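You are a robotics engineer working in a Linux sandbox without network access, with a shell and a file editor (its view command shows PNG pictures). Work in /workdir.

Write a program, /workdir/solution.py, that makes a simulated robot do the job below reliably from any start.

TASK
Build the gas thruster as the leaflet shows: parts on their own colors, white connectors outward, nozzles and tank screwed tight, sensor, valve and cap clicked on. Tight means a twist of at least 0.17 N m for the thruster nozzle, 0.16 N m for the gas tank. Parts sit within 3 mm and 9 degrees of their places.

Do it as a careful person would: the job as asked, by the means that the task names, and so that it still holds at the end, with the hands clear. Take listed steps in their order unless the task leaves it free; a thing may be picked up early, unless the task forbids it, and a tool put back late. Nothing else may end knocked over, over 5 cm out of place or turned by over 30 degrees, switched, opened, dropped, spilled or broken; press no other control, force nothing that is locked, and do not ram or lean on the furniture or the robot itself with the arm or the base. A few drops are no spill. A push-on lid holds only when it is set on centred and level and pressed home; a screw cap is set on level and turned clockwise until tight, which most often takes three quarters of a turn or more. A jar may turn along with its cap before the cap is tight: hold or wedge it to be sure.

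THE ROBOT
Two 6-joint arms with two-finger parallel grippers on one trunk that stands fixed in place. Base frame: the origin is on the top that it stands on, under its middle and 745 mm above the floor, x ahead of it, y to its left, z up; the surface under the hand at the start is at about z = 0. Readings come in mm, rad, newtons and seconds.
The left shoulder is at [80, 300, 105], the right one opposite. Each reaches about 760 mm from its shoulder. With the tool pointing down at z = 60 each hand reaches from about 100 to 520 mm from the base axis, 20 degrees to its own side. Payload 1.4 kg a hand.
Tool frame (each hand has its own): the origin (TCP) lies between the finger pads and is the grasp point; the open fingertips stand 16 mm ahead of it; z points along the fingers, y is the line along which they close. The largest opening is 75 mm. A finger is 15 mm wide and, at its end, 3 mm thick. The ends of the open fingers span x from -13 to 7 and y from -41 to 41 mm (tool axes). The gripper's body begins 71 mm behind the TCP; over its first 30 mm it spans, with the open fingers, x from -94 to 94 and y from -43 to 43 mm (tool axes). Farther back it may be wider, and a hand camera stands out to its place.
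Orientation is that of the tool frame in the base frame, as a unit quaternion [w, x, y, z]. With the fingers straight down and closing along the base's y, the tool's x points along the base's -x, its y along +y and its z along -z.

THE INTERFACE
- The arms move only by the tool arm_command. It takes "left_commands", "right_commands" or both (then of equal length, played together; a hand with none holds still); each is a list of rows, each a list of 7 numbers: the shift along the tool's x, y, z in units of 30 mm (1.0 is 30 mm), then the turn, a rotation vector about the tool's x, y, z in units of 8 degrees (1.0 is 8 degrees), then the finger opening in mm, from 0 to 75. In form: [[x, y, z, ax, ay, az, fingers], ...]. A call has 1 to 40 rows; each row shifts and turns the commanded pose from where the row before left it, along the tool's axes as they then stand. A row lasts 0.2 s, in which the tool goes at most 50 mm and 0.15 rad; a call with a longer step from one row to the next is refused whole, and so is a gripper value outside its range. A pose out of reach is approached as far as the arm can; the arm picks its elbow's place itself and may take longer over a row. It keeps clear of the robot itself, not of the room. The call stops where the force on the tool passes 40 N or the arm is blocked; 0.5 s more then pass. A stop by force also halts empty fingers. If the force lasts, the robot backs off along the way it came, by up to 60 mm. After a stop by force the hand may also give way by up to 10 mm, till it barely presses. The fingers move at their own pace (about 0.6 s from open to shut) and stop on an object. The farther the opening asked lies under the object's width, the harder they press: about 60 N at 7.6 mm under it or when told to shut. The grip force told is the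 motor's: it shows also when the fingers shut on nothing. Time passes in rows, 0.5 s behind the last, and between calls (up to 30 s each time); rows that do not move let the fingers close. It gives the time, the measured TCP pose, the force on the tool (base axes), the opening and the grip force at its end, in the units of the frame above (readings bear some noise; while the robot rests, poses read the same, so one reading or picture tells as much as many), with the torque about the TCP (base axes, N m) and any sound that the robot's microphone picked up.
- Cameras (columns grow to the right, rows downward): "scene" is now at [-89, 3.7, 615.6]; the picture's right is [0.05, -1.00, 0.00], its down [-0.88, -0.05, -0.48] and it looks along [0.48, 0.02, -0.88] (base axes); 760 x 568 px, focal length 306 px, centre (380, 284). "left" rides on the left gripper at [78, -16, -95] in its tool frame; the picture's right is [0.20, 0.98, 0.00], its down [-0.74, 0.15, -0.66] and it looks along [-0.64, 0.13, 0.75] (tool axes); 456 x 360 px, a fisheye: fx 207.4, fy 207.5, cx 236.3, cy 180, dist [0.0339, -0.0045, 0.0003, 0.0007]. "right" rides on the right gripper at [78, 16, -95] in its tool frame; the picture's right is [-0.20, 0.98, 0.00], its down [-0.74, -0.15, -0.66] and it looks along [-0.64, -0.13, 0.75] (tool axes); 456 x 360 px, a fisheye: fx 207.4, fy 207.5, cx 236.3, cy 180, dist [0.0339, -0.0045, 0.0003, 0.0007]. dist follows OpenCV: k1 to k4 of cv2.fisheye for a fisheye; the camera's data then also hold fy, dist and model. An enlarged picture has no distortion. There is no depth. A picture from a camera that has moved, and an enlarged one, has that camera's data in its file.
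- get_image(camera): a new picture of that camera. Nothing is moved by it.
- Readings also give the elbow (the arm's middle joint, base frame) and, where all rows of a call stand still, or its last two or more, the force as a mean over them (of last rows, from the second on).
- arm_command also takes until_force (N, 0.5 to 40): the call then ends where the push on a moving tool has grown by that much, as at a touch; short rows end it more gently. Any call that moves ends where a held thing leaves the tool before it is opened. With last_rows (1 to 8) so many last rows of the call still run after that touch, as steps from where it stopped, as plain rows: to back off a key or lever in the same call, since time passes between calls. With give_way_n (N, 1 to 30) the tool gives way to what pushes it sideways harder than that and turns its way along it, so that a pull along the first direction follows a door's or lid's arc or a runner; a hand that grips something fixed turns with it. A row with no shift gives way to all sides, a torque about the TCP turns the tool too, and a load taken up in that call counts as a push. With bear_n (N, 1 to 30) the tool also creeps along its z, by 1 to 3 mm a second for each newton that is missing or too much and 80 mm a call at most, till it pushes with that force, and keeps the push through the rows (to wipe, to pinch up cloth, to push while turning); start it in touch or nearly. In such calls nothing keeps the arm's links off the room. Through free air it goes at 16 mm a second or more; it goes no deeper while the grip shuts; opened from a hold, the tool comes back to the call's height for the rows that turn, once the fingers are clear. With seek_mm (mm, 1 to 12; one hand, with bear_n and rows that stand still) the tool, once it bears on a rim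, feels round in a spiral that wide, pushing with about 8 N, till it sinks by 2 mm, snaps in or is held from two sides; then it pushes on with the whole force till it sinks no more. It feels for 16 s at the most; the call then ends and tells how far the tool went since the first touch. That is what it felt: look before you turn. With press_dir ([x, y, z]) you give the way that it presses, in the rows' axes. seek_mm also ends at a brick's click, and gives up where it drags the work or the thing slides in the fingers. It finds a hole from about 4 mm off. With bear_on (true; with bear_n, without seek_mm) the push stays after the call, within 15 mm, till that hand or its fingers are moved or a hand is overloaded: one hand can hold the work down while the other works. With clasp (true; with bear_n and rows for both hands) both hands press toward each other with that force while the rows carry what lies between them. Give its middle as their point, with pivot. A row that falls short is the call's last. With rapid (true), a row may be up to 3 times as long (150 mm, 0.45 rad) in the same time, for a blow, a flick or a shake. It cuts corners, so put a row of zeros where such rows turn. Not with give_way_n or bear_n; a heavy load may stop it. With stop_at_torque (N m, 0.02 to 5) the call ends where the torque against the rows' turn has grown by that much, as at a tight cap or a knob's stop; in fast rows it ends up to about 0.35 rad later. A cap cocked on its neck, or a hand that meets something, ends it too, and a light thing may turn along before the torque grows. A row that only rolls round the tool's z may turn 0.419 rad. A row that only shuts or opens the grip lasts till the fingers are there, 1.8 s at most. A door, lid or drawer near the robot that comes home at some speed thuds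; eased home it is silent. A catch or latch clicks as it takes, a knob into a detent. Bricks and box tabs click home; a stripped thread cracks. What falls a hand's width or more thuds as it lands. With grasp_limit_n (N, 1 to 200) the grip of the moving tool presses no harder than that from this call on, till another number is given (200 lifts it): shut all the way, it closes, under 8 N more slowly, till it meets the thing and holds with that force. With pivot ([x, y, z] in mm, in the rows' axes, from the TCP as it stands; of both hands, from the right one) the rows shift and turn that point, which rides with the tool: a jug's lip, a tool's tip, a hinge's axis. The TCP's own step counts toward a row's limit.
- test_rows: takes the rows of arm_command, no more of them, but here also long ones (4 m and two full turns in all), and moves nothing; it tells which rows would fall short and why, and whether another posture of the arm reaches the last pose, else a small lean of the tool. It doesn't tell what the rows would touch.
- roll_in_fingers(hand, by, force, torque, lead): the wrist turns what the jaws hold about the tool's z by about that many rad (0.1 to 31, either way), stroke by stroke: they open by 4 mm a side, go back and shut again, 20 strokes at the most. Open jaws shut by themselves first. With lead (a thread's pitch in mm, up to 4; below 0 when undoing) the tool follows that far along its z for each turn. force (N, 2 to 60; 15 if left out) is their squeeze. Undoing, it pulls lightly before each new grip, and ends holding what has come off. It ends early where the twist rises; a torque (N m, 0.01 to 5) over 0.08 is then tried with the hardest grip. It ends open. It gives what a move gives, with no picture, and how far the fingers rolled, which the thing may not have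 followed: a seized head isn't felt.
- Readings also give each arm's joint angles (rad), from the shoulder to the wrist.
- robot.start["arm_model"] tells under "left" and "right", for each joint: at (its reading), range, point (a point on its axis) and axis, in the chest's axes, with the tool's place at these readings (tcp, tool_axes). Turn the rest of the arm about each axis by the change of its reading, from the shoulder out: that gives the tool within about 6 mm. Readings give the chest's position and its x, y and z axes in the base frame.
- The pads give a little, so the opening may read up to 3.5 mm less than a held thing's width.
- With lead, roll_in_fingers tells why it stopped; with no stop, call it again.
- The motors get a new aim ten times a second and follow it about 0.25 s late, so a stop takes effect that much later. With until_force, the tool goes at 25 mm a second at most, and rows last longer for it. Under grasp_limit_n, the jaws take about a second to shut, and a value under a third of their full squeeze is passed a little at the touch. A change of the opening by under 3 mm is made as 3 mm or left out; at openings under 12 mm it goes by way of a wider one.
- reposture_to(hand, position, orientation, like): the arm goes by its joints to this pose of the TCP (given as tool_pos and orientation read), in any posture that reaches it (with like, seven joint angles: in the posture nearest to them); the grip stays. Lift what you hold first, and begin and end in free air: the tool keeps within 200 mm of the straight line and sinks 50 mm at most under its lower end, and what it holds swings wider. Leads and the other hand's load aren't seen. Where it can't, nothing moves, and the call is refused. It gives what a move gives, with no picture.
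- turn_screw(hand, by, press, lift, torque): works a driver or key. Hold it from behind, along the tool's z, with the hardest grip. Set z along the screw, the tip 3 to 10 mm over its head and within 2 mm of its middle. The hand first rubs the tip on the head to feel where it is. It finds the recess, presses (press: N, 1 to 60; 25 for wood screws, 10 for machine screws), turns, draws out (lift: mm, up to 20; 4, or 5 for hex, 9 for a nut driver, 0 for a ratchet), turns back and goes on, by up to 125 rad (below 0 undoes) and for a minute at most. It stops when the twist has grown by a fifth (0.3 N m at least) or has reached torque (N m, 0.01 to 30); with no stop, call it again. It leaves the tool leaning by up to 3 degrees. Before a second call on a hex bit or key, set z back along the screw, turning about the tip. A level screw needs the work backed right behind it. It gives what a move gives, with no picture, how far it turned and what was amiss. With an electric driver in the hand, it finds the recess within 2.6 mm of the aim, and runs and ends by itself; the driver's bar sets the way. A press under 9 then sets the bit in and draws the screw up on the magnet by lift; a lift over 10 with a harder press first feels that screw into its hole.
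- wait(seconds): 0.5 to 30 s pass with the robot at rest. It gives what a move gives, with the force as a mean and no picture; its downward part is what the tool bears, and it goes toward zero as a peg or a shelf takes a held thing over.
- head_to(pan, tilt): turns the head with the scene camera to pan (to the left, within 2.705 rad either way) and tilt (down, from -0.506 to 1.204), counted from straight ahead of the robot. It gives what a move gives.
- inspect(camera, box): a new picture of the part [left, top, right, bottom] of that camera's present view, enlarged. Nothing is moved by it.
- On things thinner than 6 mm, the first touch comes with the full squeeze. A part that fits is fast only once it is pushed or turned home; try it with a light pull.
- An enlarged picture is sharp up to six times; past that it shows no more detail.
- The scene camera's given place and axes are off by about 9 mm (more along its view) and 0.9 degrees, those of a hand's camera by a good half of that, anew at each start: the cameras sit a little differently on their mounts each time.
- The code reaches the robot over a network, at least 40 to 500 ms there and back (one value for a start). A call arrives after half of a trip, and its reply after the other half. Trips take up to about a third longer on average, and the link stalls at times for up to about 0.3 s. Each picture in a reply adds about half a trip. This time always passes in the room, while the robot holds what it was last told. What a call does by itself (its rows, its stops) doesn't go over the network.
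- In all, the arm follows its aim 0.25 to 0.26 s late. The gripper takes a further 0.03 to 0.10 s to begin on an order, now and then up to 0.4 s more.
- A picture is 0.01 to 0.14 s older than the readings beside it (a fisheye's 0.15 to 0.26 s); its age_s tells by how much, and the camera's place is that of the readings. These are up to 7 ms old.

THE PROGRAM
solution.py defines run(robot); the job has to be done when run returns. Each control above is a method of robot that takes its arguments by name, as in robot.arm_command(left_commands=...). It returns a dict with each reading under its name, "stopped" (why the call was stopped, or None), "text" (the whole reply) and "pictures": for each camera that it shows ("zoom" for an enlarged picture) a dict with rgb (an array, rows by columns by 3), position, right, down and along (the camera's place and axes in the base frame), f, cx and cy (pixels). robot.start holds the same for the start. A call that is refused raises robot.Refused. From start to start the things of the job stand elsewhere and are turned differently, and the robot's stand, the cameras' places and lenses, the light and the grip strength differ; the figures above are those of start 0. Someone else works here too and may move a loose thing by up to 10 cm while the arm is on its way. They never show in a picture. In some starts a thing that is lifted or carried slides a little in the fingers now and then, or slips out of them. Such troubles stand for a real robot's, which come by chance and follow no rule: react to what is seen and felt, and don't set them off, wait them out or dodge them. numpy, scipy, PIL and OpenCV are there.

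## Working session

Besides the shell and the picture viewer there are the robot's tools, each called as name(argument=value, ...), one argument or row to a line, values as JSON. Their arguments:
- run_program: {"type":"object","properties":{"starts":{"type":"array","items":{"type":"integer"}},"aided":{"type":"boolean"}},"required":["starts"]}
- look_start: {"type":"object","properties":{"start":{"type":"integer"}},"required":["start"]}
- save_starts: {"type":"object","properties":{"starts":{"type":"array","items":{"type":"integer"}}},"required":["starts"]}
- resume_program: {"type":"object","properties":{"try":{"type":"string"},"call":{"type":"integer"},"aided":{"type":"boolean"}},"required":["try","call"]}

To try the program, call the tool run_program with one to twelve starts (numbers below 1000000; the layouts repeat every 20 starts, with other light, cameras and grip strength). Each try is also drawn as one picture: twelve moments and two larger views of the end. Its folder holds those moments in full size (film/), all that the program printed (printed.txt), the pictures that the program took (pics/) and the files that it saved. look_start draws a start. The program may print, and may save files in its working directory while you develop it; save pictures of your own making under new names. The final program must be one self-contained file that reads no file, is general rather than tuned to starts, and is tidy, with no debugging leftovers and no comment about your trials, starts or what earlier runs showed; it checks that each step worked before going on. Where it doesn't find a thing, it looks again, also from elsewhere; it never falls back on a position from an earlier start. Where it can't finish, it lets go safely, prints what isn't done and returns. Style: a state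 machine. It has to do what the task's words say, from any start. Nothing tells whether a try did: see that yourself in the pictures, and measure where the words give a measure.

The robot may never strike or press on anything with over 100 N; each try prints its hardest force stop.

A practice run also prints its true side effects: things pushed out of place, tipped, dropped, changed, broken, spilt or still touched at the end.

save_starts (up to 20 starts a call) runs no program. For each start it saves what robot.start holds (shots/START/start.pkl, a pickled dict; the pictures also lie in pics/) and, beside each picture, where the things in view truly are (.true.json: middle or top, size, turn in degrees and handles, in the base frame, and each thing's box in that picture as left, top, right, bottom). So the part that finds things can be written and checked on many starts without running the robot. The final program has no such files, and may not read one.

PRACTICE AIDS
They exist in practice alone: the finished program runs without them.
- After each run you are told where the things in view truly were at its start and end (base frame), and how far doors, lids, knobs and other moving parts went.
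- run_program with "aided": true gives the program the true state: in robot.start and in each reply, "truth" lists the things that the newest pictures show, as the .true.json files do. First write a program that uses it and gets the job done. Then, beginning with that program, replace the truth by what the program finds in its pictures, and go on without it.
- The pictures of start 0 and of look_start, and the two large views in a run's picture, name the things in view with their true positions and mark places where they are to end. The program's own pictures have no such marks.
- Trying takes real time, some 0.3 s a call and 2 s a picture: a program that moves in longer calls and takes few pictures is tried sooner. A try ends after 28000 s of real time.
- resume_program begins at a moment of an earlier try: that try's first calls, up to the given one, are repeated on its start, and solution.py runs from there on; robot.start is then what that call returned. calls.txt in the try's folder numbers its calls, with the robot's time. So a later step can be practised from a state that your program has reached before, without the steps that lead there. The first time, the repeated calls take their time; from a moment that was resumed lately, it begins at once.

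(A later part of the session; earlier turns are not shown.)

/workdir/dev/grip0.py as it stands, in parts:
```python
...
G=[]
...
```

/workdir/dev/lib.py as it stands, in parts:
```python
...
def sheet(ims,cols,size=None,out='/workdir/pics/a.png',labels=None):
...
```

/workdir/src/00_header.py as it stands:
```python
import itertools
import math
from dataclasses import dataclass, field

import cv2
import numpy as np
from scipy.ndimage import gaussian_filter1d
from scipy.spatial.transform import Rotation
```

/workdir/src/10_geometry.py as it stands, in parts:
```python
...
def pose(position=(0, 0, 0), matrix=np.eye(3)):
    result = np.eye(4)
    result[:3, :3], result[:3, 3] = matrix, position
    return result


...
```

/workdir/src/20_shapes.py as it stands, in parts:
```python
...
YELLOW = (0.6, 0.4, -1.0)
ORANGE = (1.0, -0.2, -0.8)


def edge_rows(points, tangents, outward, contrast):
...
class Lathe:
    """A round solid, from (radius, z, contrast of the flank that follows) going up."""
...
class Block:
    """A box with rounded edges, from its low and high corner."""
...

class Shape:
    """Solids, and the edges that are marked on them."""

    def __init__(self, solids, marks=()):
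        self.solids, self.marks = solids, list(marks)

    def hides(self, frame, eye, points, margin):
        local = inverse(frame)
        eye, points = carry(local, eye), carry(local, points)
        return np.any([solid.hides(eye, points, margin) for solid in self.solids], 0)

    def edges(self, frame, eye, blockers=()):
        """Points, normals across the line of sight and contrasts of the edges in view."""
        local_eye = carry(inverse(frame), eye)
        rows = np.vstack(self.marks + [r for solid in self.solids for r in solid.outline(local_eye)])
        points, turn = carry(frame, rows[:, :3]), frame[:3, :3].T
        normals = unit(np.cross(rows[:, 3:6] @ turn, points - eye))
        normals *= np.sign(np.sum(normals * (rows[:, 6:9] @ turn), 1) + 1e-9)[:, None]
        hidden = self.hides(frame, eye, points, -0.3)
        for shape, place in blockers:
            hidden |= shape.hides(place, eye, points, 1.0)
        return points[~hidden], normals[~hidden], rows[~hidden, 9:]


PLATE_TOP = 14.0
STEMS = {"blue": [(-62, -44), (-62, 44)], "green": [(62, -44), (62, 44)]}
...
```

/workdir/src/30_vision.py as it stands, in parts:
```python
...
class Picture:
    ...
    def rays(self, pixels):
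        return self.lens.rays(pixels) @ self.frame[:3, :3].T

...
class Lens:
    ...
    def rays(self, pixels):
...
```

View /workdir/pics/a.png

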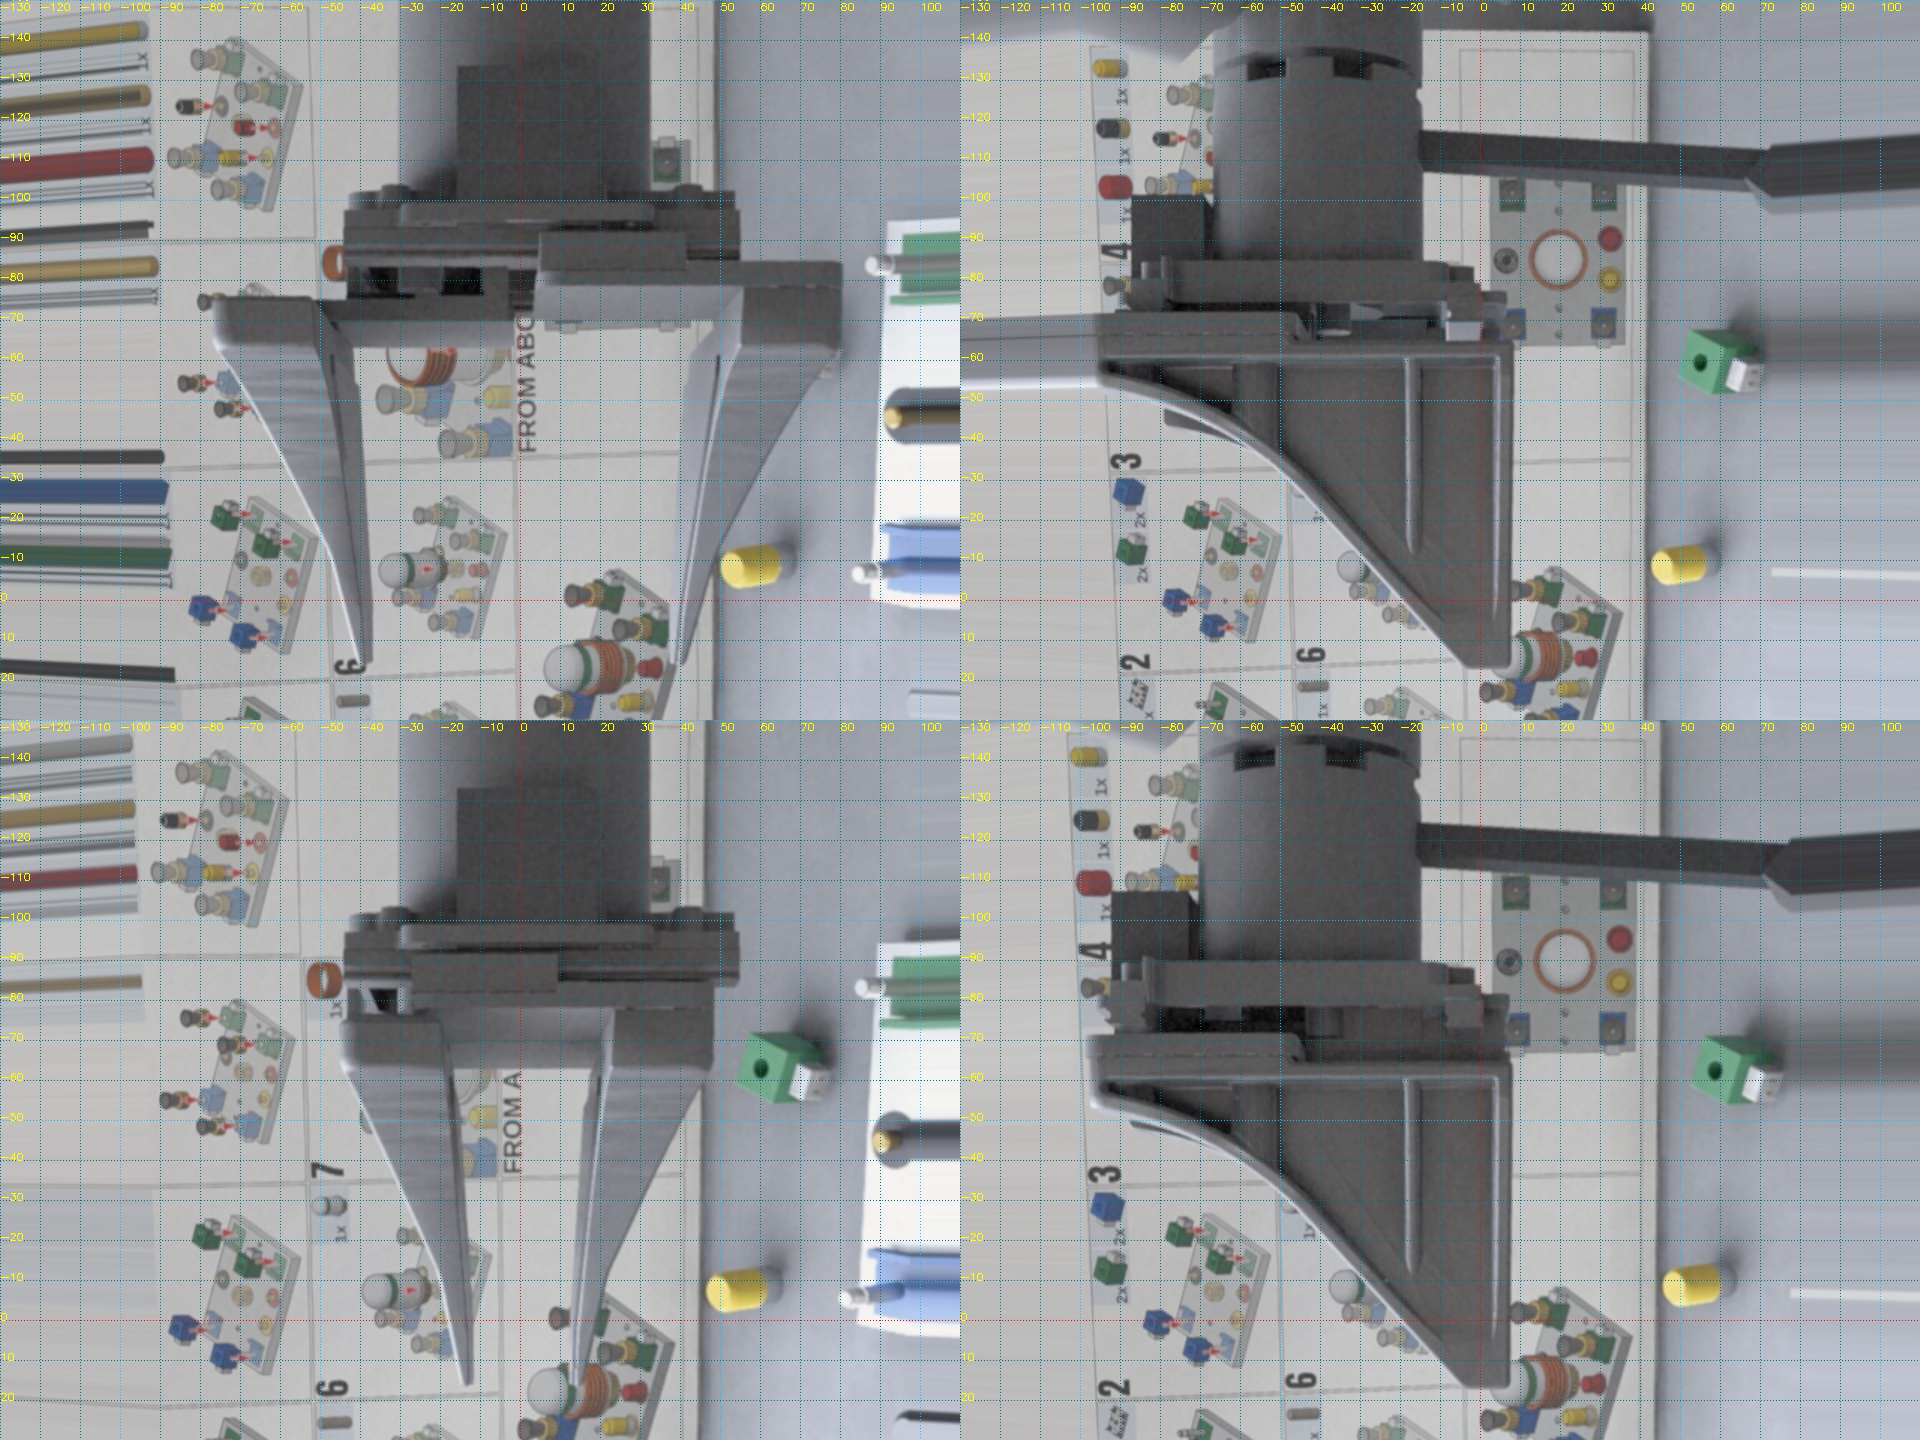

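```bash
cd /workdir; python3 - <<'EOF'
s=open('src/20_shapes.py').read()
i=s.index('PLATE_TOP = 14.0'); man=s[i:]; s=s[:i]
s=s.replace('ORANGE = (1.0, -0.2, -0.8)\n','ORANGE = (1.0, -0.2, -0.8)\nBRASS = (0.7, 0.3, -1.0)\n')
s=s.replace('''class Shape:
''','''class Hull:
    """A convex solid that only hides what lies behind it."""

    def __init__(self, corners):
        self.planes = np.unique(ConvexHull(corners).equations.round(6), axis=0)

    def hides(self, eye, points, margin):
        heights = points @ self.planes[:, :3].T + self.planes[:, 3] - margin
        rates = (eye - points) @ self.planes[:, :3].T + 1e-9
        enter = np.where(rates < 0, -heights / rates, 0).max(1)
        leave = np.where(rates > 0, -heights / rates, 1).min(1)
        return np.maximum(enter, 0) < np.minimum(leave, 1)


class Shape:
''')
open('src/20_shapes.py','w').write(s.rstrip()+'\n\n\n')
open('src/25_parts.py','w').write('# ---------------------------------------------------------------- the kit\n\n'+man)
h=open('src/00_header.py').read().replace('from scipy.spatial.transform','from scipy.spatial import ConvexHull\nfrom scipy.spatial.transform')
open('src/00_header.py','w').write(h)
EOF
cat > dev/grip1.py <<'EOF'
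__name__='x'; exec(open('/workdir/dev/grip0.py').read())
SEC=[(16,-4,0,2.5),(-8,-27,0,7.5),(-52,-70,1,28),(-62,-95,2,29)]
def fingers(g): return Shape([Hull([(x,s*(g/2+y),z) for z,b,y0,y1 in pair for x in(b,7) for y in(y0,y1)]) for s in(-1,1) for pair in zip(SEC,SEC[1:])])
cam=pose((78,16,-95),np.array([[-.2,.98,0],[-.74,-.15,-.66],[-.64,-.13,.75]]).T)
ims=[]
for pic,g in [G[i] for i in(0,3,5,7,8,10,11,-5,-4,-3,-2,-1)]:
    im=(255*(np.clip(pic.rgb,0,255)/255)**.6).astype(np.uint8); u=np.stack(np.meshgrid(np.arange(pic.size[0])+.5,np.arange(pic.size[1])+.5),-1).reshape(-1,2)
    X=pic.eye+900*pic.rays(u)
    for S,F,c in((fingers(g),np.eye(4),(255,0,0)),(Shape([Block((-92,-44,-90),(7,44,-71),rounding=0)]),np.eye(4),(0,255,0)),(Shape([Block((-13,-13,-28),(13,13,-2),rounding=0)]),cam,(255,255,0)),(Shape([Lathe([(29,-195,None),(29,-90,None)],(-44,0))]),np.eye(4),(0,255,255))):
        if np.linalg.norm(pic.eye)<200 and c!=(255,0,0): continue
        if c==(0,255,255): continue
        m=S.hides(F,pic.eye,X,0).reshape(im.shape[:2]).astype(np.uint8)
        cv2.drawContours(im,cv2.findContours(m,cv2.RETR_LIST,cv2.CHAIN_APPROX_NONE)[0],-1,c,1)
    ims.append(im)
sheet(ims[:7]+[np.zeros_like(ims[0])],4,490,'pics/b.png'); sheet(ims[7:],5,392,'pics/c.png')
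cv2.imwrite('pics/a.png',np.vstack([cv2.imread('pics/b.png'),cv2.imread('pics/c.png')]))
EOF
python3 dev/grip1.py
```

```text
1.0 [-7.3  -5.91  6.03 -0.01 -0.    0.  ] [0.37 0.08 0.49 0.   0.   0.  ]
```

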